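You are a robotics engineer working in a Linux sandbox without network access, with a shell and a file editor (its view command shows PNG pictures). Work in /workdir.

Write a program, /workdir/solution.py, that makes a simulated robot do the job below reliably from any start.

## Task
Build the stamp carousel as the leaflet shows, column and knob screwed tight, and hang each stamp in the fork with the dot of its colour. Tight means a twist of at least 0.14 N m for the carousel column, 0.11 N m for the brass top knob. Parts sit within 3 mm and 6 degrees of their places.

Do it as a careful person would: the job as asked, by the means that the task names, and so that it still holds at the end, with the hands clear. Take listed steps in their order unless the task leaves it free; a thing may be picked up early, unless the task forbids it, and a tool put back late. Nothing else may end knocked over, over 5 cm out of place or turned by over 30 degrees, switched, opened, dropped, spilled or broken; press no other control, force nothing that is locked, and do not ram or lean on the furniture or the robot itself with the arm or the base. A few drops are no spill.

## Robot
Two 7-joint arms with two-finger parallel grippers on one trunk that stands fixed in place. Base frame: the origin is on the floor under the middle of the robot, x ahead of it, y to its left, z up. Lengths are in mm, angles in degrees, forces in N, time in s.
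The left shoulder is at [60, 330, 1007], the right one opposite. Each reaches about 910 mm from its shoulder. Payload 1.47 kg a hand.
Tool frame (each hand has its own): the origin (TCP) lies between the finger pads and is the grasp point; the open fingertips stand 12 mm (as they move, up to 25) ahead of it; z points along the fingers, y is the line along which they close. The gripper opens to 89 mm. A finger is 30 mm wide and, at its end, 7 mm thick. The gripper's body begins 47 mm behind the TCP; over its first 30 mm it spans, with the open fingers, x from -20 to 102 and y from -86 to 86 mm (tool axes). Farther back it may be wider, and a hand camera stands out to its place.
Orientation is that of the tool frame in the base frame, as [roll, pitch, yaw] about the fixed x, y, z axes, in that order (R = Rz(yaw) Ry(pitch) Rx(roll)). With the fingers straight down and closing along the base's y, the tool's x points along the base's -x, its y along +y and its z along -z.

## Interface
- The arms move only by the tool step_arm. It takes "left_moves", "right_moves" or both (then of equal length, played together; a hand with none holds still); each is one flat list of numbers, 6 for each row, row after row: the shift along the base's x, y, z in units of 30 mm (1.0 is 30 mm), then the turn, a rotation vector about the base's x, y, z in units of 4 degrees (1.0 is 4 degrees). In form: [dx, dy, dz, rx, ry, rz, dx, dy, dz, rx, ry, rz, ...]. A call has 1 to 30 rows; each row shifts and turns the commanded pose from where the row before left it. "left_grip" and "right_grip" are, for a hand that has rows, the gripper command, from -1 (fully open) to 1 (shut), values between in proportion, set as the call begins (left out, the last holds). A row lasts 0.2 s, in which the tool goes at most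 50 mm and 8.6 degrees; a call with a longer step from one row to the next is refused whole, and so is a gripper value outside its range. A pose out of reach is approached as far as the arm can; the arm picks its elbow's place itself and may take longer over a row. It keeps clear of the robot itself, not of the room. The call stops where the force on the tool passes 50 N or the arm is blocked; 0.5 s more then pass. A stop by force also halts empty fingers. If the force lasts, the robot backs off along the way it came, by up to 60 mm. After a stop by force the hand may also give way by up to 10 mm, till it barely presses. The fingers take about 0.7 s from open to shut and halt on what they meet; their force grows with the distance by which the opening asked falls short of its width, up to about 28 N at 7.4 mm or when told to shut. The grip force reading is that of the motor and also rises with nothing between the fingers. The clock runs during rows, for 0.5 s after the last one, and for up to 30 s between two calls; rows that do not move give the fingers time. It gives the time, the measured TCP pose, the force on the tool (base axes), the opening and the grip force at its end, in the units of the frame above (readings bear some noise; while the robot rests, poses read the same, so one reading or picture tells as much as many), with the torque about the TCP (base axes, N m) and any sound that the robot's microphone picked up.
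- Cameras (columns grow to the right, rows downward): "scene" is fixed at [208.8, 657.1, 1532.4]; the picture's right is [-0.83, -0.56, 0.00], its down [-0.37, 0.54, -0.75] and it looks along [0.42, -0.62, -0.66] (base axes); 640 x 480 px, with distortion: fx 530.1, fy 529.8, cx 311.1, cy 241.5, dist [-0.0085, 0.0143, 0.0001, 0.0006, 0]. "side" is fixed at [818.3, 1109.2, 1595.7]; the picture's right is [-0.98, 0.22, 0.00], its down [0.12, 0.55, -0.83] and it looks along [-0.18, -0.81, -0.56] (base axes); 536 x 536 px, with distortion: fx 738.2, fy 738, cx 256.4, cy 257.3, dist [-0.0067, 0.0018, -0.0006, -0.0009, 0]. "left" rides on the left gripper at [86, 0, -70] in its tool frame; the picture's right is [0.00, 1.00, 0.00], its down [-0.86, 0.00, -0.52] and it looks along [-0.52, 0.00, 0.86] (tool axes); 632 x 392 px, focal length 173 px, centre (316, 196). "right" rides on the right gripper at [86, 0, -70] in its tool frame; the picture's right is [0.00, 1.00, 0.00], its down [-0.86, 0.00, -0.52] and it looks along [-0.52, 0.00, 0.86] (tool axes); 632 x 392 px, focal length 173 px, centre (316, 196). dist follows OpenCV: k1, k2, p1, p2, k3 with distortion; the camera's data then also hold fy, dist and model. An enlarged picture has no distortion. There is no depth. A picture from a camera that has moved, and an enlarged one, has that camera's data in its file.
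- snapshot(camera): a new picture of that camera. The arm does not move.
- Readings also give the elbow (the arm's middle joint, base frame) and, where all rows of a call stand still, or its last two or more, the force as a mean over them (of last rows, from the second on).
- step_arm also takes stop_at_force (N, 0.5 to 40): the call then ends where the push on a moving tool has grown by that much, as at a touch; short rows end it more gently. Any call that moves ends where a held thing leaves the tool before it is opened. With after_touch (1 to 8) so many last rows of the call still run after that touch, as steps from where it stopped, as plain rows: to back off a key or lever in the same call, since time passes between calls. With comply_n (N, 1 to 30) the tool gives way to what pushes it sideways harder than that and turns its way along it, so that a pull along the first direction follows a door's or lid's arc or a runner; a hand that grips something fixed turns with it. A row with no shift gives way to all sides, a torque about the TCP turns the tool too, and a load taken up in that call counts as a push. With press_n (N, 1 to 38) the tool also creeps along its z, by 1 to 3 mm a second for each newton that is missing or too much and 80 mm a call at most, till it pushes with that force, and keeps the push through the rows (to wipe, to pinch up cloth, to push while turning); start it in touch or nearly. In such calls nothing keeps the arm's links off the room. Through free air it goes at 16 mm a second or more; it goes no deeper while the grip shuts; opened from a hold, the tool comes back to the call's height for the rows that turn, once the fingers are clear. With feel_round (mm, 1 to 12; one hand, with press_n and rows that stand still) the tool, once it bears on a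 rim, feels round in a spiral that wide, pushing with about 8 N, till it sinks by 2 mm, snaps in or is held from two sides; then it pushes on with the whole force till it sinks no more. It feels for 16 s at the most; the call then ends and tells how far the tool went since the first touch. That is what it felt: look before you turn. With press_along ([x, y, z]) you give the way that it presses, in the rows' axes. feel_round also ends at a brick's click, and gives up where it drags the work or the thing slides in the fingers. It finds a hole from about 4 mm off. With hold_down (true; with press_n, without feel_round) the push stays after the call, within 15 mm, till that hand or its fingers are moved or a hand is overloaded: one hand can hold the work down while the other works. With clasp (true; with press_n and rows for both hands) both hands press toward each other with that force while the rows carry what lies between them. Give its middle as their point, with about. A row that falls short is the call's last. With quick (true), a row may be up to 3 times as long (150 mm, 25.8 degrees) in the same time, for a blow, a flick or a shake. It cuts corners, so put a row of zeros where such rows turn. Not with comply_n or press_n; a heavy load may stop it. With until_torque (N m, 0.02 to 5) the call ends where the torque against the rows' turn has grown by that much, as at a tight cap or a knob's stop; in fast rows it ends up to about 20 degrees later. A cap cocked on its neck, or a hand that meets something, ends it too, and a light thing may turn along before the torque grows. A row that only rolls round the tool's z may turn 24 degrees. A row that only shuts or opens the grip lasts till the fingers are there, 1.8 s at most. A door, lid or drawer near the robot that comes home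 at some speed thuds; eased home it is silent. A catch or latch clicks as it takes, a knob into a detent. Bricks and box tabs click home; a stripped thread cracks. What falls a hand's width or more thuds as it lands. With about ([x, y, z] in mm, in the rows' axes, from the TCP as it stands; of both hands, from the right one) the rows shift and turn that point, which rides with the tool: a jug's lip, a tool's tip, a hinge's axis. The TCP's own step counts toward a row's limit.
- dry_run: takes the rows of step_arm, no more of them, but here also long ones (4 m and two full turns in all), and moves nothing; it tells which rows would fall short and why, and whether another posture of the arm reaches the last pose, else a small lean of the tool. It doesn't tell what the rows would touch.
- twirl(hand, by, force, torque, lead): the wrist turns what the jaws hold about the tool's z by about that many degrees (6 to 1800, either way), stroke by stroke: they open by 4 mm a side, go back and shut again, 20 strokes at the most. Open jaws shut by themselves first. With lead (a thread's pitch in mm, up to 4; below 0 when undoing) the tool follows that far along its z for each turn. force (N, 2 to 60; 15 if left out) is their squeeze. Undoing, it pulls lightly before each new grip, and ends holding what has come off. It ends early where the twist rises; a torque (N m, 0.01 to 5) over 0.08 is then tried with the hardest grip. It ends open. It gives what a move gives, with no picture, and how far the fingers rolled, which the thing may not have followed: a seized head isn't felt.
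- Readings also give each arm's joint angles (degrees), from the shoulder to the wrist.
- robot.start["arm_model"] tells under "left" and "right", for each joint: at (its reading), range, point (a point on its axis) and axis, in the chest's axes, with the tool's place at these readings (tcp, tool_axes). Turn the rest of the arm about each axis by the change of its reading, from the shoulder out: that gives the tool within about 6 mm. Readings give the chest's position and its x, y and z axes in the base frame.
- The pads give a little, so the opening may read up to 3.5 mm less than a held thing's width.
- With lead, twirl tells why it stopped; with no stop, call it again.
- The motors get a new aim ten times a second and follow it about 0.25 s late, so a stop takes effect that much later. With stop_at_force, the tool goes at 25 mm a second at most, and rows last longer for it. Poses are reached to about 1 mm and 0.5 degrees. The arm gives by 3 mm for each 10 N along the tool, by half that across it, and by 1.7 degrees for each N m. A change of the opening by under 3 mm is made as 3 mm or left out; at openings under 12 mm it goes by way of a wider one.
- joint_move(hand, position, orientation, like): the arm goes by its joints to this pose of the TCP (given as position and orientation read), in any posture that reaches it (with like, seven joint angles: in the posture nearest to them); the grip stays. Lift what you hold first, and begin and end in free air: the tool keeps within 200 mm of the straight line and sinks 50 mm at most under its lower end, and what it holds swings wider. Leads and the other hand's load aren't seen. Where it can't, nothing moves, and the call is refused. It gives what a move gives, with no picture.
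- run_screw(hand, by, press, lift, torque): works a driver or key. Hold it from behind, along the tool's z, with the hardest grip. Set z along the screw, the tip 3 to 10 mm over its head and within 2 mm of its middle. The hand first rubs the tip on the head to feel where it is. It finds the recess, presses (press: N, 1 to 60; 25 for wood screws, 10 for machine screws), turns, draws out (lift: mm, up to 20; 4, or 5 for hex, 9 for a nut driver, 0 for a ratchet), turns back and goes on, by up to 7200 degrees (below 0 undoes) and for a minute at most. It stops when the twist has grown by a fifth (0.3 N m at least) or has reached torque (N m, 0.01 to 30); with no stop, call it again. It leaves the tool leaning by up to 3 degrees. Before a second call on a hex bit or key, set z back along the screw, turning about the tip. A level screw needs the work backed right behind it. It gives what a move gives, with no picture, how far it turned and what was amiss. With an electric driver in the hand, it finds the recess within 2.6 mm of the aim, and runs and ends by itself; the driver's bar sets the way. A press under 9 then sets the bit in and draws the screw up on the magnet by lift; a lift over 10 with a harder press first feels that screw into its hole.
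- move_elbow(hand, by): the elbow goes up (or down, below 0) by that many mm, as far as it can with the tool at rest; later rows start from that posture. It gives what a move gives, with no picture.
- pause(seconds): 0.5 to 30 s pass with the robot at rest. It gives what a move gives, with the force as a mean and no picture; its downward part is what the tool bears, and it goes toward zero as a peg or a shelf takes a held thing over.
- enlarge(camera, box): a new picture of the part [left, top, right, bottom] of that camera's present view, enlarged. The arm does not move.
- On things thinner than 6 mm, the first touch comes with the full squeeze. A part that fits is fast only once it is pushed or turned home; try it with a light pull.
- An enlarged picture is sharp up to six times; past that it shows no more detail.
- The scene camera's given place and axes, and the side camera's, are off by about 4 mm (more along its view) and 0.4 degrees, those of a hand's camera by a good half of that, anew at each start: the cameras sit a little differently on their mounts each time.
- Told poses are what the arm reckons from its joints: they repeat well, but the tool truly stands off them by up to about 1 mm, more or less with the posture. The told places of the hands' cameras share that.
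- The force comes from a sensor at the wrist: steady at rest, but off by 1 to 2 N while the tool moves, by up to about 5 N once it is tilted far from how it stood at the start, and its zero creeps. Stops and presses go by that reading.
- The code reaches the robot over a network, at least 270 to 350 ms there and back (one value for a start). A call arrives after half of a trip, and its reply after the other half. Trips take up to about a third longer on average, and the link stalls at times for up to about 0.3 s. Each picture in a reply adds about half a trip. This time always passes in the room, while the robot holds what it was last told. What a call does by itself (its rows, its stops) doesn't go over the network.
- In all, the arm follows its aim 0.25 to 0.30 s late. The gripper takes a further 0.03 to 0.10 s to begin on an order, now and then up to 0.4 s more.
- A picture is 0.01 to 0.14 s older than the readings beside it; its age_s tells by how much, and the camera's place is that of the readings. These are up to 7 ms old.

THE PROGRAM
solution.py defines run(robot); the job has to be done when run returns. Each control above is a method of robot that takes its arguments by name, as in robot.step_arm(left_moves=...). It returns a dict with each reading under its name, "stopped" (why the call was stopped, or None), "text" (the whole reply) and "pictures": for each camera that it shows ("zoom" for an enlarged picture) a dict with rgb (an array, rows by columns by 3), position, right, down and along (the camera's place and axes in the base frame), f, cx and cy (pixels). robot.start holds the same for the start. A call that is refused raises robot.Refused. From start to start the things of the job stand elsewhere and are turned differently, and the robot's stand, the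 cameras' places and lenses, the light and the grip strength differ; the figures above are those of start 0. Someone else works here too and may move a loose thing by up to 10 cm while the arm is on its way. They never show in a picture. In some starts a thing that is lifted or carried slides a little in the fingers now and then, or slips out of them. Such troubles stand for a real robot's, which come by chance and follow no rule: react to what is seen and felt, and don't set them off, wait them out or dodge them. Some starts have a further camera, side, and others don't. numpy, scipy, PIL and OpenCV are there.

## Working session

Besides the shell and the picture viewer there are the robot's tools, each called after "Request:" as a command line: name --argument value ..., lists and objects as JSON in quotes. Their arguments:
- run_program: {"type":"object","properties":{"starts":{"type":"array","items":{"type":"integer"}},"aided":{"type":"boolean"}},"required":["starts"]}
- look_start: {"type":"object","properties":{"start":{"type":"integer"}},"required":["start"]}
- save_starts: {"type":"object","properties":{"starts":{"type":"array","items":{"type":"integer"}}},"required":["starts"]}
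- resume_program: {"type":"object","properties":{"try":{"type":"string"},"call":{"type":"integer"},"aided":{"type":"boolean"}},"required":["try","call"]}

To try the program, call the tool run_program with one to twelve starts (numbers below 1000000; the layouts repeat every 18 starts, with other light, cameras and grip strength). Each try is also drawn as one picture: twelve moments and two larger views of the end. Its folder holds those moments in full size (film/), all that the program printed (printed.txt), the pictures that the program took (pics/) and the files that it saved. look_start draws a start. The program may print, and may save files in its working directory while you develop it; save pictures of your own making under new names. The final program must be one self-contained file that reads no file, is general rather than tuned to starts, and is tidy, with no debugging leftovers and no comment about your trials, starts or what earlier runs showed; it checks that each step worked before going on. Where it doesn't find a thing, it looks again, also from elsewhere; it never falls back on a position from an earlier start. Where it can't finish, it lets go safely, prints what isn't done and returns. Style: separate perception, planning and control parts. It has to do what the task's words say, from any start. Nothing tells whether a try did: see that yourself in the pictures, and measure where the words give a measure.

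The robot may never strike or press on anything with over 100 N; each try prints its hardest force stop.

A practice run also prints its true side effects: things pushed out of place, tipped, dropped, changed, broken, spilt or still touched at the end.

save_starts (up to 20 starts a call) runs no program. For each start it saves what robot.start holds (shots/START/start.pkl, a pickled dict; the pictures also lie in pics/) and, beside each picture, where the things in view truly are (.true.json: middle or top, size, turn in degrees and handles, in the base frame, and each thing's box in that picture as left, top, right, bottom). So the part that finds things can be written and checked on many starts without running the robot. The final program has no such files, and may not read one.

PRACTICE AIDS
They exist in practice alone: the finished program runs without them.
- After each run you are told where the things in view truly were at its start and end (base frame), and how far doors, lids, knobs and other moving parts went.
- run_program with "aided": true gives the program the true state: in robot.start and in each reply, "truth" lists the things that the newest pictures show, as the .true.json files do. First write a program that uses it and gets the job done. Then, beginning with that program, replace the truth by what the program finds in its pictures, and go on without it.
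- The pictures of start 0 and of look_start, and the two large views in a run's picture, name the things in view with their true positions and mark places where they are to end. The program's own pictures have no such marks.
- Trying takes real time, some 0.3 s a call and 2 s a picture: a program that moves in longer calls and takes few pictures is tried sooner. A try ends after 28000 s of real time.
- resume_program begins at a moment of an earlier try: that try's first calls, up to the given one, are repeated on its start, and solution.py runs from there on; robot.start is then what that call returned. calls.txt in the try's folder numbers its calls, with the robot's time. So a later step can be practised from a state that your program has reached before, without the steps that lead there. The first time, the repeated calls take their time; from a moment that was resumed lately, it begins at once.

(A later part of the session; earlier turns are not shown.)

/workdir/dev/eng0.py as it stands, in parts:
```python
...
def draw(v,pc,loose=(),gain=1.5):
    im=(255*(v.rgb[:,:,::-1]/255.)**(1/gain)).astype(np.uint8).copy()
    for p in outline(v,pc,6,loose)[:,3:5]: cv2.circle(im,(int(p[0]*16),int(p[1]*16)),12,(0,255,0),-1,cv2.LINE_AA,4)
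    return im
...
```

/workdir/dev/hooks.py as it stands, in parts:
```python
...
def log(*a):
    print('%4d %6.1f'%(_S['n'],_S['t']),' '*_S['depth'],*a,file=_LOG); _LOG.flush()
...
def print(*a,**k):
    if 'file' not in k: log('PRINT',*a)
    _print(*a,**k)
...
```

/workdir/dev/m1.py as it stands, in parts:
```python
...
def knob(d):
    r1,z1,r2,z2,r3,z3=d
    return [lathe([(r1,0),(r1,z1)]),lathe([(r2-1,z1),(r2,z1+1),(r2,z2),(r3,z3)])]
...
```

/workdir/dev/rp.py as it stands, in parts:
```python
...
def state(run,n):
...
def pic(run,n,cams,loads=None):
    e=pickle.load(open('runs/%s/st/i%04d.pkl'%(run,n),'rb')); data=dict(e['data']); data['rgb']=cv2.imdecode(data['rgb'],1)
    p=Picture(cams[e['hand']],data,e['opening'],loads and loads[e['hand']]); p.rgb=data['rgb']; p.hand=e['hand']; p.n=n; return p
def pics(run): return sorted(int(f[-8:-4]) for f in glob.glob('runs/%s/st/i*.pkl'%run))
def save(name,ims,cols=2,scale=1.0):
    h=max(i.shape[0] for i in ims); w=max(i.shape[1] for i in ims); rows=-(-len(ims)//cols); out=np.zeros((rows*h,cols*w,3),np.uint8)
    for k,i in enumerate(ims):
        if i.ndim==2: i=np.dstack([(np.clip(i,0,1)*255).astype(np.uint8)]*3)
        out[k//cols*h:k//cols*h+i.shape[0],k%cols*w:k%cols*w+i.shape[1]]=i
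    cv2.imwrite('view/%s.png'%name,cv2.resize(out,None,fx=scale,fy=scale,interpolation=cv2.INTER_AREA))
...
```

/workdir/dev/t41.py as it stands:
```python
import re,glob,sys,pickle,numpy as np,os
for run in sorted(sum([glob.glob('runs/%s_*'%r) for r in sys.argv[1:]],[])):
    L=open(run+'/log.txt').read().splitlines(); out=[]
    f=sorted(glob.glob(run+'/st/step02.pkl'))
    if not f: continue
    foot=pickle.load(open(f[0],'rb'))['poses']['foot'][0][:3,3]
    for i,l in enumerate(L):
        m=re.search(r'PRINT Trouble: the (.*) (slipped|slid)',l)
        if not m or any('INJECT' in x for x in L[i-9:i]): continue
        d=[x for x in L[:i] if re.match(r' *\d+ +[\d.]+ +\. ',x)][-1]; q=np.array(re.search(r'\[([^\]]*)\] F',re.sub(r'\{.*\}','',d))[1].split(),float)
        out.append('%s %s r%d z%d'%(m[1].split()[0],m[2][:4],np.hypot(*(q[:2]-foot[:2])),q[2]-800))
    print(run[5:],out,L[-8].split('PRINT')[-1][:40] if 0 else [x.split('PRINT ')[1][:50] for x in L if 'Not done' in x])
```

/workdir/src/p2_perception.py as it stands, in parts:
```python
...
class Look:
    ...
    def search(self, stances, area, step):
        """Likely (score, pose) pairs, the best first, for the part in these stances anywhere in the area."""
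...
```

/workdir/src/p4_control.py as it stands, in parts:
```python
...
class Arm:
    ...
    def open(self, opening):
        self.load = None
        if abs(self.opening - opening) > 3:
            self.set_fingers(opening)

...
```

Request:
run_program --starts '[114,115,116,117,118,119,120,121,122,123,124,125]' --aided true

```text
start 114: the program ran to its end; ended at 1788 s after 693 calls; force stops 0; side effects: none; picture: runs/027_start114/film.png
truly, at the start (base frame, mm): iron carousel foot middle [625.0, 26.0, 819.0], turned -94.0 degrees; carousel wheel middle [604.0, 302.0, 811.0], turned 163.0 degrees; red office stamp middle [605.0, -168.0, 837.0], turned -104.0 degrees; yellow office stamp middle [584.0, 162.0, 837.0], turned -176.0 degrees; green office stamp middle [704.0, -167.0, 837.0], turned -118.0 degrees; blue office stamp middle [673.0, -262.0, 837.0], turned -172.0 degrees; purple office stamp middle [604.0, -242.0, 837.0], turned 117.0 degrees; black office stamp middle [528.0, -91.0, 837.0], turned -120.0 degrees; carousel column middle [734.0, 259.0, 869.0], turned 4.0 degrees; brass top knob middle [629.0, -96.0, 813.0], turned -117.0 degrees
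truly, at the end (base frame, mm): iron carousel foot middle [625.0, 25.0, 819.0], turned -94.0 degrees; carousel wheel middle [625.0, 25.0, 940.0], turned -79.0 degrees; red office stamp middle [570.0, 14.0, 916.0], turned -79.0 degrees; yellow office stamp middle [606.0, -27.0, 916.0], turned -21.0 degrees; green office stamp middle [662.0, -17.0, 916.0], turned 41.0 degrees; blue office stamp middle [680.0, 36.0, 916.0], turned 101.0 degrees; purple office stamp middle [644.0, 78.0, 916.0], turned 160.0 degrees; black office stamp middle [587.0, 67.0, 916.0], turned -138.0 degrees; carousel column middle [625.0, 25.0, 894.0], turned -21.0 degrees; brass top knob middle [625.0, 25.0, 966.0], turned 10.0 degrees
truly, parts that move: top tissue drawer slides from 0 (shut) to 336 (open) mm: 0 at the start, 0 to 0 on the way, 0 at the end; top card drawer slides from 0 (shut) to 336 (open) mm: 0 at the start, 0 to 0 on the way, 0 at the end; third tissue drawer slides from 0 (shut) to 336 (open) mm: 0 at the start, 0 to 0 on the way, 0 at the end; third card drawer slides from 0 (shut) to 336 (open) mm: 0 at the start, 0 to 0 on the way, 0 at the end
FAULTS {'knob': 92, 'green': 73}
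Trouble: the knob slipped out of the fingers
Trouble: the fallen knob can't be stood up
Trouble: the black stamp slipped out of the fingers
Trouble: the red stamp slipped out of the fingers
Trouble: the red stamp slipped out of the fingers
Trouble: the green stamp slipped out of the fingers
The carousel is built.
CHECK ok
end t=1786 calls=690 cpu=106

start 115: the program ran to its end; ended at 2006 s after 730 calls; force stops 0; side effects: none; picture: runs/027_start115/film.png
truly, at the start (base frame, mm): iron carousel foot middle [504.0, 158.0, 819.0], turned 178.0 degrees; carousel wheel middle [482.0, 366.0, 811.0], turned 135.0 degrees; red office stamp middle [609.0, -173.0, 837.0], turned -96.0 degrees; yellow office stamp middle [431.0, -73.0, 837.0], turned -159.0 degrees; green office stamp middle [496.0, -193.0, 837.0], turned -129.0 degrees; blue office stamp middle [503.0, 25.0, 837.0], turned 75.0 degrees; purple office stamp middle [549.0, -119.0, 837.0], turned 152.0 degrees; black office stamp middle [679.0, -76.0, 837.0], turned -155.0 degrees; carousel column middle [639.0, 351.0, 869.0], turned -4.0 degrees; brass top knob middle [627.0, -1.0, 813.0], turned 131.0 degrees; top tissue drawer middle [548.0, 25.0, 666.0], slid to 0.0 (shut 0.0, open 336.0)
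truly, at the end (base frame, mm): iron carousel foot middle [505.0, 158.0, 819.0], turned 178.0 degrees; carousel wheel middle [504.0, 158.0, 940.0], turned 135.0 degrees; red office stamp middle [609.0, -173.0, 837.0], turned -96.0 degrees; yellow office stamp middle [431.0, -73.0, 837.0], turned -159.0 degrees; green office stamp middle [496.0, -193.0, 837.0], turned -129.0 degrees; blue office stamp middle [503.0, -4.0, 837.0], turned 75.0 degrees; purple office stamp middle [549.0, -119.0, 837.0], turned 152.0 degrees; black office stamp middle [679.0, -76.0, 837.0], turned -155.0 degrees; carousel column middle [505.0, 158.0, 894.0], turned 28.0 degrees; brass top knob middle [550.0, 91.0, 813.0], turned -166.0 degrees
truly, parts that move: top tissue drawer slides from 0 (shut) to 336 (open) mm: 0 at the start, 0 to 0 on the way, 0 at the end; top card drawer slides from 0 (shut) to 336 (open) mm: 0 at the start, 0 to 0 on the way, 0 at the end; third tissue drawer slides from 0 (shut) to 336 (open) mm: 0 at the start, 0 to 0 on the way, 0 at the end; third card drawer slides from 0 (shut) to 336 (open) mm: 0 at the start, 0 to 0 on the way, 0 at the end
FAULTS {'red': 113, 'knob': 81}
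Trouble: the knob slipped out of the fingers
Trouble: the knob could not be taken
Trouble: the knob could not be taken
Trouble: the knob could not be taken
Trouble: the knob could not be taken
Trouble: the knob could not be taken
Trouble: the knob could not be taken
Not done: screw the knob on, hang the red stamp, hang the yellow stamp, hang the green stamp, hang the blue stamp, hang the purple stamp, hang the black stamp
CHECK knob [ 45. -67.  -6.] red [ 290.4  -79.  -113.4    0. ] yellow [ 186.   -79.  -141.2    0. ] green [ 294.5  -79.  -127.5    0. ] blue [105.4 -79.   75.7   0. ] purple [223.9 -79.  143.    0. ] black [235.  -79.  168.4   0. ]
end t=2004 calls=727 cpu=382

start 116: the program ran to its end; ended at 1581 s after 603 calls; force stops 0; side effects: none; picture: runs/027_start116/film.png
truly, at the start (base frame, mm): iron carousel foot middle [524.0, 93.0, 819.0], turned -77.0 degrees; carousel wheel middle [569.0, 287.0, 811.0], turned 85.0 degrees; red office stamp middle [486.0, -77.0, 837.0], turned 170.0 degrees; yellow office stamp middle [702.0, -259.0, 837.0], turned -145.0 degrees; green office stamp middle [577.0, -253.0, 837.0], turned 170.0 degrees; blue office stamp middle [543.0, -33.0, 837.0], turned 73.0 degrees; purple office stamp middle [673.0, -90.0, 837.0], turned -166.0 degrees; black office stamp middle [564.0, -180.0, 837.0], turned -38.0 degrees; carousel column middle [693.0, 168.0, 869.0], turned 24.0 degrees; brass top knob middle [714.0, 275.0, 813.0], turned -41.0 degrees
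truly, at the end (base frame, mm): iron carousel foot middle [524.0, 93.0, 819.0], turned -77.0 degrees; carousel wheel middle [524.0, 93.0, 940.0], turned 152.0 degrees; red office stamp middle [550.0, 143.0, 916.0], turned 154.0 degrees; yellow office stamp middle [493.0, 141.0, 916.0], turned -147.0 degrees; green office stamp middle [467.0, 90.0, 916.0], turned -88.0 degrees; blue office stamp middle [497.0, 44.0, 916.0], turned -28.0 degrees; purple office stamp middle [553.0, 46.0, 916.0], turned 32.0 degrees; black office stamp middle [580.0, 94.0, 916.0], turned 92.0 degrees; carousel column middle [524.0, 93.0, 894.0], turned -33.0 degrees; brass top knob middle [524.0, 93.0, 965.0], turned 19.0 degrees
truly, parts that move: top tissue drawer slides from 0 (shut) to 336 (open) mm: 0 at the start, 0 to 0 on the way, 0 at the end; top card drawer slides from 0 (shut) to 336 (open) mm: 0 at the start, 0 to 0 on the way, 0 at the end; third tissue drawer slides from 0 (shut) to 336 (open) mm: 0 at the start, 0 to 0 on the way, 0 at the end; third card drawer slides from 0 (shut) to 336 (open) mm: 0 at the start, 0 to 0 on the way, 0 at the end
FAULTS {'column': 74, 'yellow': 123}
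Trouble: the column slipped out of the fingers
Trouble: the yellow stamp slipped out of the fingers
Trouble: the grip on the yellow stamp failed
The carousel is built.
CHECK ok
end t=1579 calls=600 cpu=101

start 117: the program ran to its end; ended at 1469 s after 541 calls; force stops 0; side effects: none; picture: runs/027_start117/film.png
truly, at the start (base frame, mm): iron carousel foot middle [523.0, -110.0, 819.0], turned -173.0 degrees; carousel wheel middle [547.0, 148.0, 811.0], turned 121.0 degrees; red office stamp middle [571.0, -336.0, 837.0], turned 77.0 degrees; yellow office stamp middle [684.0, -329.0, 837.0], turned -120.0 degrees; green office stamp middle [624.0, -272.0, 837.0], turned -4.0 degrees; blue office stamp middle [639.0, -73.0, 837.0], turned 178.0 degrees; purple office stamp middle [494.0, -257.0, 837.0], turned 130.0 degrees; black office stamp middle [520.0, -393.0, 837.0], turned -169.0 degrees; carousel column middle [686.0, 193.0, 869.0], turned 11.0 degrees; brass top knob middle [740.0, 229.0, 813.0], turned 106.0 degrees
truly, at the end (base frame, mm): iron carousel foot middle [523.0, -110.0, 819.0], turned -174.0 degrees; carousel wheel middle [523.0, -110.0, 940.0], turned 21.0 degrees; red office stamp middle [544.0, -162.0, 916.0], turned 22.0 degrees; yellow office stamp middle [579.0, -118.0, 916.0], turned 81.0 degrees; green office stamp middle [557.0, -67.0, 916.0], turned 142.0 degrees; blue office stamp middle [503.0, -57.0, 916.0], turned -159.0 degrees; purple office stamp middle [468.0, -102.0, 916.0], turned -98.0 degrees; black office stamp middle [488.0, -154.0, 916.0], turned -40.0 degrees; carousel column middle [523.0, -110.0, 894.0], turned 8.0 degrees; brass top knob middle [523.0, -110.0, 966.0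], turned -9.0 degrees
truly, parts that move: top tissue drawer slides from 0 (shut) to 336 (open) mm: 0 at the start, 0 to 0 on the way, 0 at the end; top card drawer slides from 0 (shut) to 336 (open) mm: 0 at the start, 0 to 0 on the way, 0 at the end; third tissue drawer slides from 0 (shut) to 336 (open) mm: 0 at the start, 0 to 0 on the way, 0 at the end; third card drawer slides from 0 (shut) to 336 (open) mm: 0 at the start, 0 to 0 on the way, 0 at the end
FAULTS {'black': 100, 'blue': 198}
Trouble: the column slid far in the fingers
Trouble: the black stamp slipped out of the fingers
Trouble: the yellow stamp does not hang right
The carousel is built.
CHECK ok
end t=1467 calls=538 cpu=72

start 118: the program ran to its end; ended at 1328 s after 473 calls; force stops 0; side effects: none; picture: runs/027_start118/film.png
truly, at the start (base frame, mm): iron carousel foot middle [525.0, -22.0, 819.0], turned -9.0 degrees; carousel wheel middle [561.0, 170.0, 811.0], turned -84.0 degrees; red office stamp middle [496.0, -234.0, 837.0], turned -22.0 degrees; yellow office stamp middle [749.0, -276.0, 837.0], turned -66.0 degrees; green office stamp middle [578.0, -224.0, 837.0], turned 81.0 degrees; blue office stamp middle [626.0, -161.0, 837.0], turned 117.0 degrees; purple office stamp middle [544.0, -160.0, 837.0], turned 2.0 degrees; black office stamp middle [485.0, -347.0, 837.0], turned -173.0 degrees; carousel column middle [683.0, 208.0, 869.0], turned -4.0 degrees; brass top knob middle [431.0, 150.0, 813.0], turned 175.0 degrees; stamp carousel leaflet middle [815.0, -11.0, 933.0], turned -88.0 degrees
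truly, at the end (base frame, mm): iron carousel foot middle [525.0, -21.0, 819.0], turned -9.0 degrees; carousel wheel middle [524.0, -22.0, 940.0], turned 92.0 degrees; red office stamp middle [579.0, -19.0, 916.0], turned 94.0 degrees; yellow office stamp middle [551.0, 26.0, 916.0], turned 151.0 degrees; green office stamp middle [494.0, 26.0, 916.0], turned -147.0 degrees; blue office stamp middle [467.0, -24.0, 916.0], turned -87.0 degrees; purple office stamp middle [497.0, -70.0, 916.0], turned -29.0 degrees; black office stamp middle [554.0, -70.0, 916.0], turned 31.0 degrees; carousel column middle [525.0, -21.0, 894.0], turned -58.0 degrees; brass top knob middle [525.0, -21.0, 966.0], turned -43.0 degrees
truly, parts that move: top tissue drawer slides from 0 (shut) to 336 (open) mm: 0 at the start, 0 to 0 on the way, 0 at the end; top card drawer slides from 0 (shut) to 336 (open) mm: 0 at the start, 0 to 0 on the way, 0 at the end; third tissue drawer slides from 0 (shut) to 336 (open) mm: 0 at the start, 0 to 0 on the way, 0 at the end; third card drawer slides from 0 (shut) to 336 (open) mm: 0 at the start, 0 to 0 on the way, 0 at the end
FAULTS {'knob': 92, 'green': 60}
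Trouble: the knob slipped out of the fingers
Trouble: the green stamp slipped out of the fingers
The carousel is built.
CHECK red [-2.6  0.   1.9  0. ] yellow [-2.9  0.  -0.   0. ]
end t=1326 calls=470 cpu=69

start 119: the program ran to its end; ended at 903 s after 359 calls; force stops 0; side effects: none; picture: runs/027_start119/film.png
truly, at the start (base frame, mm): iron carousel foot middle [587.0, 6.0, 819.0], turned -1.0 degrees; carousel wheel middle [548.0, 190.0, 811.0], turned 8.0 degrees; red office stamp middle [603.0, -205.0, 837.0], turned -86.0 degrees; yellow office stamp middle [595.0, -365.0, 837.0], turned 53.0 degrees; green office stamp middle [527.0, -220.0, 837.0], turned 71.0 degrees; blue office stamp middle [480.0, -86.0, 837.0], turned -90.0 degrees; purple office stamp middle [604.0, -97.0, 837.0], turned 47.0 degrees; black office stamp middle [654.0, -347.0, 837.0], turned -3.0 degrees; carousel column middle [805.0, 199.0, 869.0], turned 3.0 degrees; brass top knob middle [680.0, 105.0, 813.0], turned -24.0 degrees; stamp carousel leaflet middle [799.0, -151.0, 933.0], turned -90.0 degrees
truly, at the end (base frame, mm): iron carousel foot middle [587.0, 6.0, 819.0], turned -1.0 degrees; carousel wheel middle [584.0, 53.0, 873.0], turned -1.0 degrees; red office stamp middle [603.0, -205.0, 837.0], turned -86.0 degrees; yellow office stamp middle [595.0, -365.0, 837.0], turned 53.0 degrees; green office stamp middle [527.0, -220.0, 837.0], turned 71.0 degrees; blue office stamp middle [480.0, -86.0, 837.0], turned -90.0 degrees; purple office stamp middle [632.0, -269.0, 837.0], turned 45.0 degrees; black office stamp middle [654.0, -347.0, 837.0], turned -3.0 degrees; carousel column middle [587.0, 6.0, 894.0], turned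 67.0 degrees; brass top knob middle [680.0, 105.0, 813.0], turned -24.0 degrees
truly, parts that move: top tissue drawer slides from 0 (shut) to 336 (open) mm: 0 at the start, 0 to 0 on the way, 0 at the end; top card drawer slides from 0 (shut) to 336 (open) mm: 0 at the start, 0 to 0 on the way, 0 at the end; third tissue drawer slides from 0 (shut) to 336 (open) mm: 0 at the start, 0 to 0 on the way, 0 at the end; third card drawer slides from 0 (shut) to 336 (open) mm: 0 at the start, 0 to 0 on the way, 0 at the end
FAULTS {'wheel': 63, 'purple': 110}
Trouble: the wheel slipped out of the fingers
Trouble: the wheel was not found
Trouble: the wheel was not found
Trouble: the wheel was not found
Trouble: the wheel was not found
Trouble: the wheel was not found
Trouble: the wheel was not found
Not done: put the wheel on, screw the knob on, hang the red stamp, hang the yellow stamp, hang the green stamp, hang the blue stamp, hang the purple stamp, hang the black stamp
CHECK wheel [-3. 47. 54.] knob [93. 99. -6.] red [155.  -79.  -90.3   0. ] yellow [314.5 -79.   51.8   0. ] green [177.2 -79.   85.9   0. ] blue [ 84.5 -79.  -40.7   0. ] purple [222.1 -79.   35.7   0. ] black [302.7 -79.  -13.7   0. ]
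end t=901 calls=356 cpu=89

start 120: the program ran to its end; ended at 1588 s after 584 calls; force stops 0; side effects: none; picture: runs/027_start120/film.png
truly, at the start (base frame, mm): iron carousel foot middle [537.0, -24.0, 819.0], turned 79.0 degrees; carousel wheel middle [510.0, 283.0, 811.0], turned -143.0 degrees; red office stamp middle [672.0, -211.0, 837.0], turned 78.0 degrees; yellow office stamp middle [538.0, 122.0, 837.0], turned -37.0 degrees; green office stamp middle [503.0, -244.0, 837.0], turned -156.0 degrees; blue office stamp middle [648.0, -75.0, 837.0], turned 93.0 degrees; purple office stamp middle [611.0, -147.0, 837.0], turned 147.0 degrees; black office stamp middle [498.0, -162.0, 837.0], turned -68.0 degrees; carousel column middle [701.0, 349.0, 869.0], turned -31.0 degrees; brass top knob middle [663.0, 242.0, 813.0], turned -155.0 degrees
truly, at the end (base frame, mm): iron carousel foot middle [536.0, -24.0, 819.0], turned 79.0 degrees; carousel wheel middle [536.0, -23.0, 940.0], turned -90.0 degrees; red office stamp middle [480.0, -25.0, 916.0], turned -88.0 degrees; yellow office stamp middle [509.0, -71.0, 916.0], turned -30.0 degrees; green office stamp middle [565.0, -72.0, 916.0], turned 31.0 degrees; blue office stamp middle [592.0, -22.0, 916.0], turned 91.0 degrees; purple office stamp middle [563.0, 25.0, 916.0], turned 149.0 degrees; black office stamp middle [508.0, 24.0, 916.0], turned -150.0 degrees; carousel column middle [536.0, -24.0, 894.0], turned -59.0 degrees; brass top knob middle [536.0, -24.0, 965.0], turned 158.0 degrees
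truly, parts that move: top tissue drawer slides from 0 (shut) to 336 (open) mm: 0 at the start, 0 to 0 on the way, 0 at the end; third tissue drawer slides from 0 (shut) to 336 (open) mm: 0 at the start, 0 to 0 on the way, 0 at the end; top card drawer slides from 0 (shut) to 336 (open) mm: 0 at the start, 0 to 0 on the way, 0 at the end; third card drawer slides from 0 (shut) to 336 (open) mm: 0 at the start, 0 to 0 on the way, 0 at the end
FAULTS {'knob': 98, 'green': 79}
Trouble: the blue stamp slipped out of the fingers
Trouble: the knob slipped out of the fingers
Trouble: the green stamp slipped out of the fingers
Trouble: the fingers met something on the way to the green stamp
Trouble: the green stamp slipped out of the fingers
The carousel is built.
CHECK yellow [-2.4  0.  -0.1  0. ]
end t=1586 calls=581 cpu=100

start 121: the program ran to its end; ended at 1384 s after 513 calls; force stops 0; side effects: none; picture: runs/027_start121/film.png
truly, at the start (base frame, mm): iron carousel foot middle [622.0, 132.0, 819.0], turned 83.0 degrees; carousel wheel middle [557.0, 358.0, 811.0], turned -157.0 degrees; red office stamp middle [642.0, -281.0, 837.0], turned -118.0 degrees; yellow office stamp middle [676.0, -28.0, 837.0], turned 90.0 degrees; green office stamp middle [655.0, -165.0, 837.0], turned -105.0 degrees; blue office stamp middle [520.0, -109.0, 837.0], turned 48.0 degrees; purple office stamp middle [596.0, -69.0, 837.0], turned -172.0 degrees; black office stamp middle [862.0, -207.0, 837.0], turned 95.0 degrees; carousel column middle [695.0, 301.0, 869.0], turned 9.0 degrees; brass top knob middle [748.0, 393.0, 813.0], turned 144.0 degrees
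truly, at the end (base frame, mm): iron carousel foot middle [622.0, 132.0, 819.0], turned 83.0 degrees; carousel wheel middle [622.0, 132.0, 940.0], turned 3.0 degrees; red office stamp middle [626.0, 77.0, 916.0], turned 7.0 degrees; yellow office stamp middle [672.0, 108.0, 916.0], turned 66.0 degrees; green office stamp middle [669.0, 165.0, 916.0], turned 126.0 degrees; blue office stamp middle [618.0, 190.0, 916.0], turned -177.0 degrees; purple office stamp middle [572.0, 158.0, 916.0], turned -117.0 degrees; black office stamp middle [575.0, 102.0, 916.0], turned -57.0 degrees; carousel column middle [622.0, 132.0, 894.0], turned -4.0 degrees; brass top knob middle [622.0, 132.0, 966.0], turned 134.0 degrees
truly, parts that move: top tissue drawer slides from 0 (shut) to 336 (open) mm: 0 at the start, 0 to 0 on the way, 0 at the end; top card drawer slides from 0 (shut) to 336 (open) mm: 0 at the start, 0 to 0 on the way, 0 at the end; third card drawer slides from 0 (shut) to 336 (open) mm: 0 at the start, 0 to 0 on the way, 0 at the end; third tissue drawer slides from 0 (shut) to 336 (open) mm: 0 at the start, 0 to 0 on the way, 0 at the end
FAULTS {'wheel': 98, 'purple': 126}
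Trouble: the wheel slipped out of the fingers
Trouble: the blue stamp slipped out of the fingers
Trouble: the grip on the blue stamp failed
Trouble: the purple stamp slipped out of the fingers
The carousel is built.
CHECK ok
end t=1383 calls=510 cpu=77

start 122: the program ran to its end; ended at 1148 s after 421 calls; force stops 0; side effects: wj knob on the floor; picture: runs/027_start122/film.png
truly, at the start (base frame, mm): iron carousel foot middle [623.0, -37.0, 819.0], turned 50.0 degrees; carousel wheel middle [576.0, 217.0, 811.0], turned -20.0 degrees; red office stamp middle [579.0, -173.0, 837.0], turned -168.0 degrees; yellow office stamp middle [580.0, -275.0, 837.0], turned -42.0 degrees; green office stamp middle [656.0, -320.0, 837.0], turned 68.0 degrees; blue office stamp middle [519.0, -164.0, 837.0], turned -39.0 degrees; purple office stamp middle [704.0, -167.0, 837.0], turned 64.0 degrees; black office stamp middle [684.0, -245.0, 837.0], turned 80.0 degrees; carousel column middle [736.0, 179.0, 869.0], turned -29.0 degrees; brass top knob middle [812.0, 247.0, 813.0], turned -9.0 degrees
truly, at the end (base frame, mm): iron carousel foot middle [623.0, -37.0, 819.0], turned 50.0 degrees; carousel wheel middle [623.0, -37.0, 940.0], turned -60.0 degrees; red office stamp middle [579.0, -173.0, 837.0], turned -168.0 degrees; yellow office stamp middle [580.0, -275.0, 837.0], turned -42.0 degrees; green office stamp middle [656.0, -320.0, 837.0], turned 68.0 degrees; blue office stamp middle [519.0, -164.0, 837.0], turned -39.0 degrees; purple office stamp middle [704.0, -167.0, 837.0], turned 64.0 degrees; black office stamp middle [684.0, -245.0, 837.0], turned 80.0 degrees; carousel column middle [623.0, -37.0, 894.0], turned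 -50.0 degrees; brass top knob middle [431.0, 70.0, 12.0], turned -47.0 degrees
truly, parts that move: top tissue drawer slides from 0 (shut) to 336 (open) mm: 0 at the start, 0 to 0 on the way, 0 at the end; top card drawer slides from 0 (shut) to 336 (open) mm: 0 at the start, 0 to 0 on the way, 0 at the end; third card drawer slides from 0 (shut) to 336 (open) mm: 0 at the start, 0 to 0 on the way, 0 at the end; third tissue drawer slides from 0 (shut) to 336 (open) mm: 0 at the start, 0 to 0 on the way, 0 at the end
FAULTS {'red': 130, 'knob': 80}
Trouble: the knob slipped out of the fingers
Trouble: the knob was not found
Trouble: the knob was not found
Trouble: the knob was not found
Trouble: the knob was not found
Trouble: the knob was not found
Trouble: the knob was not found
Not done: screw the knob on, hang the red stamp, hang the yellow stamp, hang the green stamp, hang the blue stamp, hang the purple stamp, hang the black stamp
CHECK knob [-192.  107. -807.] red [  86.3  -79.  -150.1    0. ] yellow [185.3 -79.  -31.8   0. ] green [228.3 -79.   61.3   0. ] blue [107.5 -79.    0.3   0. ] purple [ 96.6 -79.   32.1   0. ] black [160.2 -79.   63.7   0. ]
end t=1146 calls=418 cpu=214

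start 123: the program ran to its end; ended at 1447 s after 564 calls; force stops 0; side effects: none; picture: runs/027_start123/film.png
truly, at the start (base frame, mm): iron carousel foot middle [636.0, 35.0, 819.0], turned -118.0 degrees; carousel wheel middle [600.0, 239.0, 811.0], turned -102.0 degrees; red office stamp middle [697.0, -302.0, 837.0], turned 118.0 degrees; yellow office stamp middle [612.0, -160.0, 837.0], turned 122.0 degrees; green office stamp middle [797.0, -360.0, 837.0], turned 129.0 degrees; blue office stamp middle [688.0, -137.0, 837.0], turned 114.0 degrees; purple office stamp middle [623.0, -296.0, 837.0], turned -150.0 degrees; black office stamp middle [511.0, -245.0, 837.0], turned 74.0 degrees; carousel column middle [731.0, 237.0, 869.0], turned -12.0 degrees; brass top knob middle [735.0, 178.0, 813.0], turned 115.0 degrees
truly, at the end (base frame, mm): iron carousel foot middle [636.0, 35.0, 819.0], turned -118.0 degrees; carousel wheel middle [636.0, 35.0, 940.0], turned -44.0 degrees; red office stamp middle [598.0, -6.0, 916.0], turned -44.0 degrees; yellow office stamp middle [651.0, -19.0, 916.0], turned 17.0 degrees; green office stamp middle [690.0, 20.0, 916.0], turned 75.0 degrees; blue office stamp middle [675.0, 77.0, 916.0], turned 138.0 degrees; purple office stamp middle [621.0, 88.0, 916.0], turned -165.0 degrees; black office stamp middle [581.0, 48.0, 916.0], turned -104.0 degrees; carousel column middle [636.0, 35.0, 894.0], turned -16.0 degrees; brass top knob middle [636.0, 35.0, 966.0], turned 54.0 degrees
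truly, parts that move: top card drawer slides from 0 (shut) to 336 (open) mm: 0 at the start, 0 to 0 on the way, 0 at the end; top tissue drawer slides from 0 (shut) to 336 (open) mm: 0 at the start, 0 to 0 on the way, 0 at the end; third tissue drawer slides from 0 (shut) to 336 (open) mm: 0 at the start, 0 to 0 on the way, 0 at the end; third card drawer slides from 0 (shut) to 336 (open) mm: 0 at the start, 0 to 0 on the way, 0 at the end
FAULTS {'column': 127, 'yellow': 128}
Trouble: the column slid far in the fingers
Trouble: the red stamp does not hang right
Trouble: the yellow stamp slipped out of the fingers
Trouble: the purple stamp does not hang right
The carousel is built.
CHECK ok
end t=1446 calls=561 cpu=79

start 124: the program ran to its end; ended at 1445 s after 543 calls; force stops 0; side effects: none; picture: runs/027_start124/film.png
truly, at the start (base frame, mm): iron carousel foot middle [632.0, -96.0, 819.0], turned -90.0 degrees; carousel wheel middle [554.0, 178.0, 811.0], turned 53.0 degrees; red office stamp middle [470.0, -305.0, 837.0], turned -179.0 degrees; yellow office stamp middle [517.0, -123.0, 837.0], turned -60.0 degrees; green office stamp middle [599.0, 29.0, 837.0], turned -132.0 degrees; blue office stamp middle [693.0, -325.0, 837.0], turned 100.0 degrees; purple office stamp middle [566.0, -251.0, 837.0], turned 100.0 degrees; black office stamp middle [575.0, -365.0, 837.0], turned -17.0 degrees; carousel column middle [730.0, 196.0, 869.0], turned -11.0 degrees; brass top knob middle [489.0, -64.0, 813.0], turned -94.0 degrees
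truly, at the end (base frame, mm): iron carousel foot middle [632.0, -96.0, 819.0], turned -90.0 degrees; carousel wheel middle [632.0, -96.0, 940.0], turned 159.0 degrees; red office stamp middle [651.0, -43.0, 916.0], turned 161.0 degrees; yellow office stamp middle [596.0, -53.0, 916.0], turned -140.0 degrees; green office stamp middle [576.0, -105.0, 916.0], turned -80.0 degrees; blue office stamp middle [612.0, -148.0, 916.0], turned -24.0 degrees; purple office stamp middle [668.0, -139.0, 916.0], turned 40.0 degrees; black office stamp middle [688.0, -88.0, 916.0], turned 99.0 degrees; carousel column middle [632.0, -96.0, 894.0], turned -30.0 degrees; brass top knob middle [632.0, -96.0, 966.0], turned 162.0 degrees
truly, parts that move: top tissue drawer slides from 0 (shut) to 336 (open) mm: 0 at the start, 0 to 0 on the way, 0 at the end; top card drawer slides from 0 (shut) to 336 (open) mm: 0 at the start, 0 to 0 on the way, 0 at the end; third tissue drawer slides from 0 (shut) to 336 (open) mm: 0 at the start, 0 to 0 on the way, 0 at the end; third card drawer slides from 0 (shut) to 336 (open) mm: 0 at the start, 0 to 0 on the way, 0 at the end
FAULTS {'column': 78, 'yellow': 121}
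Trouble: the column slid far in the fingers
Trouble: the grip on the wheel failed
Trouble: the wheel slipped out of the fingers
The carousel is built.
CHECK ok
end t=1444 calls=540 cpu=76

start 125: the program ran to its end; ended at 695 s after 243 calls; force stops 0; side effects: none; picture: runs/027_start125/film.png
truly, at the start (base frame, mm): iron carousel foot middle [660.0, 102.0, 819.0], turned -95.0 degrees; carousel wheel middle [595.0, 364.0, 811.0], turned -50.0 degrees; red office stamp middle [523.0, -99.0, 837.0], turned -32.0 degrees; yellow office stamp middle [635.0, -80.0, 837.0], turned -180.0 degrees; green office stamp middle [633.0, -167.0, 837.0], turned 99.0 degrees; blue office stamp middle [543.0, 39.0, 837.0], turned 62.0 degrees; purple office stamp middle [670.0, -254.0, 837.0], turned 163.0 degrees; black office stamp middle [560.0, -49.0, 837.0], turned -5.0 degrees; carousel column middle [742.0, 352.0, 869.0], turned -19.0 degrees; brass top knob middle [690.0, -28.0, 813.0], turned -148.0 degrees
truly, at the end (base frame, mm): iron carousel foot middle [662.0, 103.0, 819.0], turned -94.0 degrees; carousel wheel middle [662.0, 104.0, 940.0], turned -29.0 degrees; red office stamp middle [523.0, -99.0, 837.0], turned -32.0 degrees; yellow office stamp middle [635.0, -80.0, 837.0], turned -180.0 degrees; green office stamp middle [633.0, -167.0, 837.0], turned 99.0 degrees; blue office stamp middle [543.0, 39.0, 837.0], turned 62.0 degrees; purple office stamp middle [670.0, -254.0, 837.0], turned 163.0 degrees; black office stamp middle [560.0, -49.0, 837.0], turned -5.0 degrees; carousel column middle [662.0, 103.0, 894.0], turned -27.0 degrees; brass top knob middle [590.0, 25.0, 813.0], turned -152.0 degrees
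truly, parts that move: top tissue drawer slides from 0 (shut) to 336 (open) mm: 0 at the start, 0 to 0 on the way, 0 at the end; top card drawer slides from 0 (shut) to 336 (open) mm: 0 at the start, 0 to 0 on the way, 0 at the end; third tissue drawer slides from 0 (shut) to 336 (open) mm: 0 at the start, 0 to 0 on the way, 0 at the end; third card drawer slides from 0 (shut) to 336 (open) mm: 0 at the start, 0 to 0 on the way, 0 at the end
FAULTS {'red': 105, 'knob': 109}
Trouble: the knob slipped out of the fingers
Trouble: there is no free way for the left hand
Trouble: the fingers met something on the way to the knob
Trouble: there is no free way for the left hand
Trouble: the fingers met something on the way to the knob
Trouble: there is no free way for the left hand
Trouble: the fingers met something on the way to the knob
Not done: screw the knob on, hang the red stamp, hang the yellow stamp, hang the green stamp, hang the blue stamp, hang the purple stamp, hang the black stamp
CHECK knob [-72. -78.  -6.] red [188.6 -79.    2.5   0. ] yellow [ 128.4  -79.  -171.6    0. ] green [215.  -79.  105.1   0. ] blue [ 78.5 -79.  123.7   0. ] purple [300.5 -79.  161.7   0. ] black [126.5 -79.   28.9   0. ]
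end t=693 calls=240 cpu=62
```

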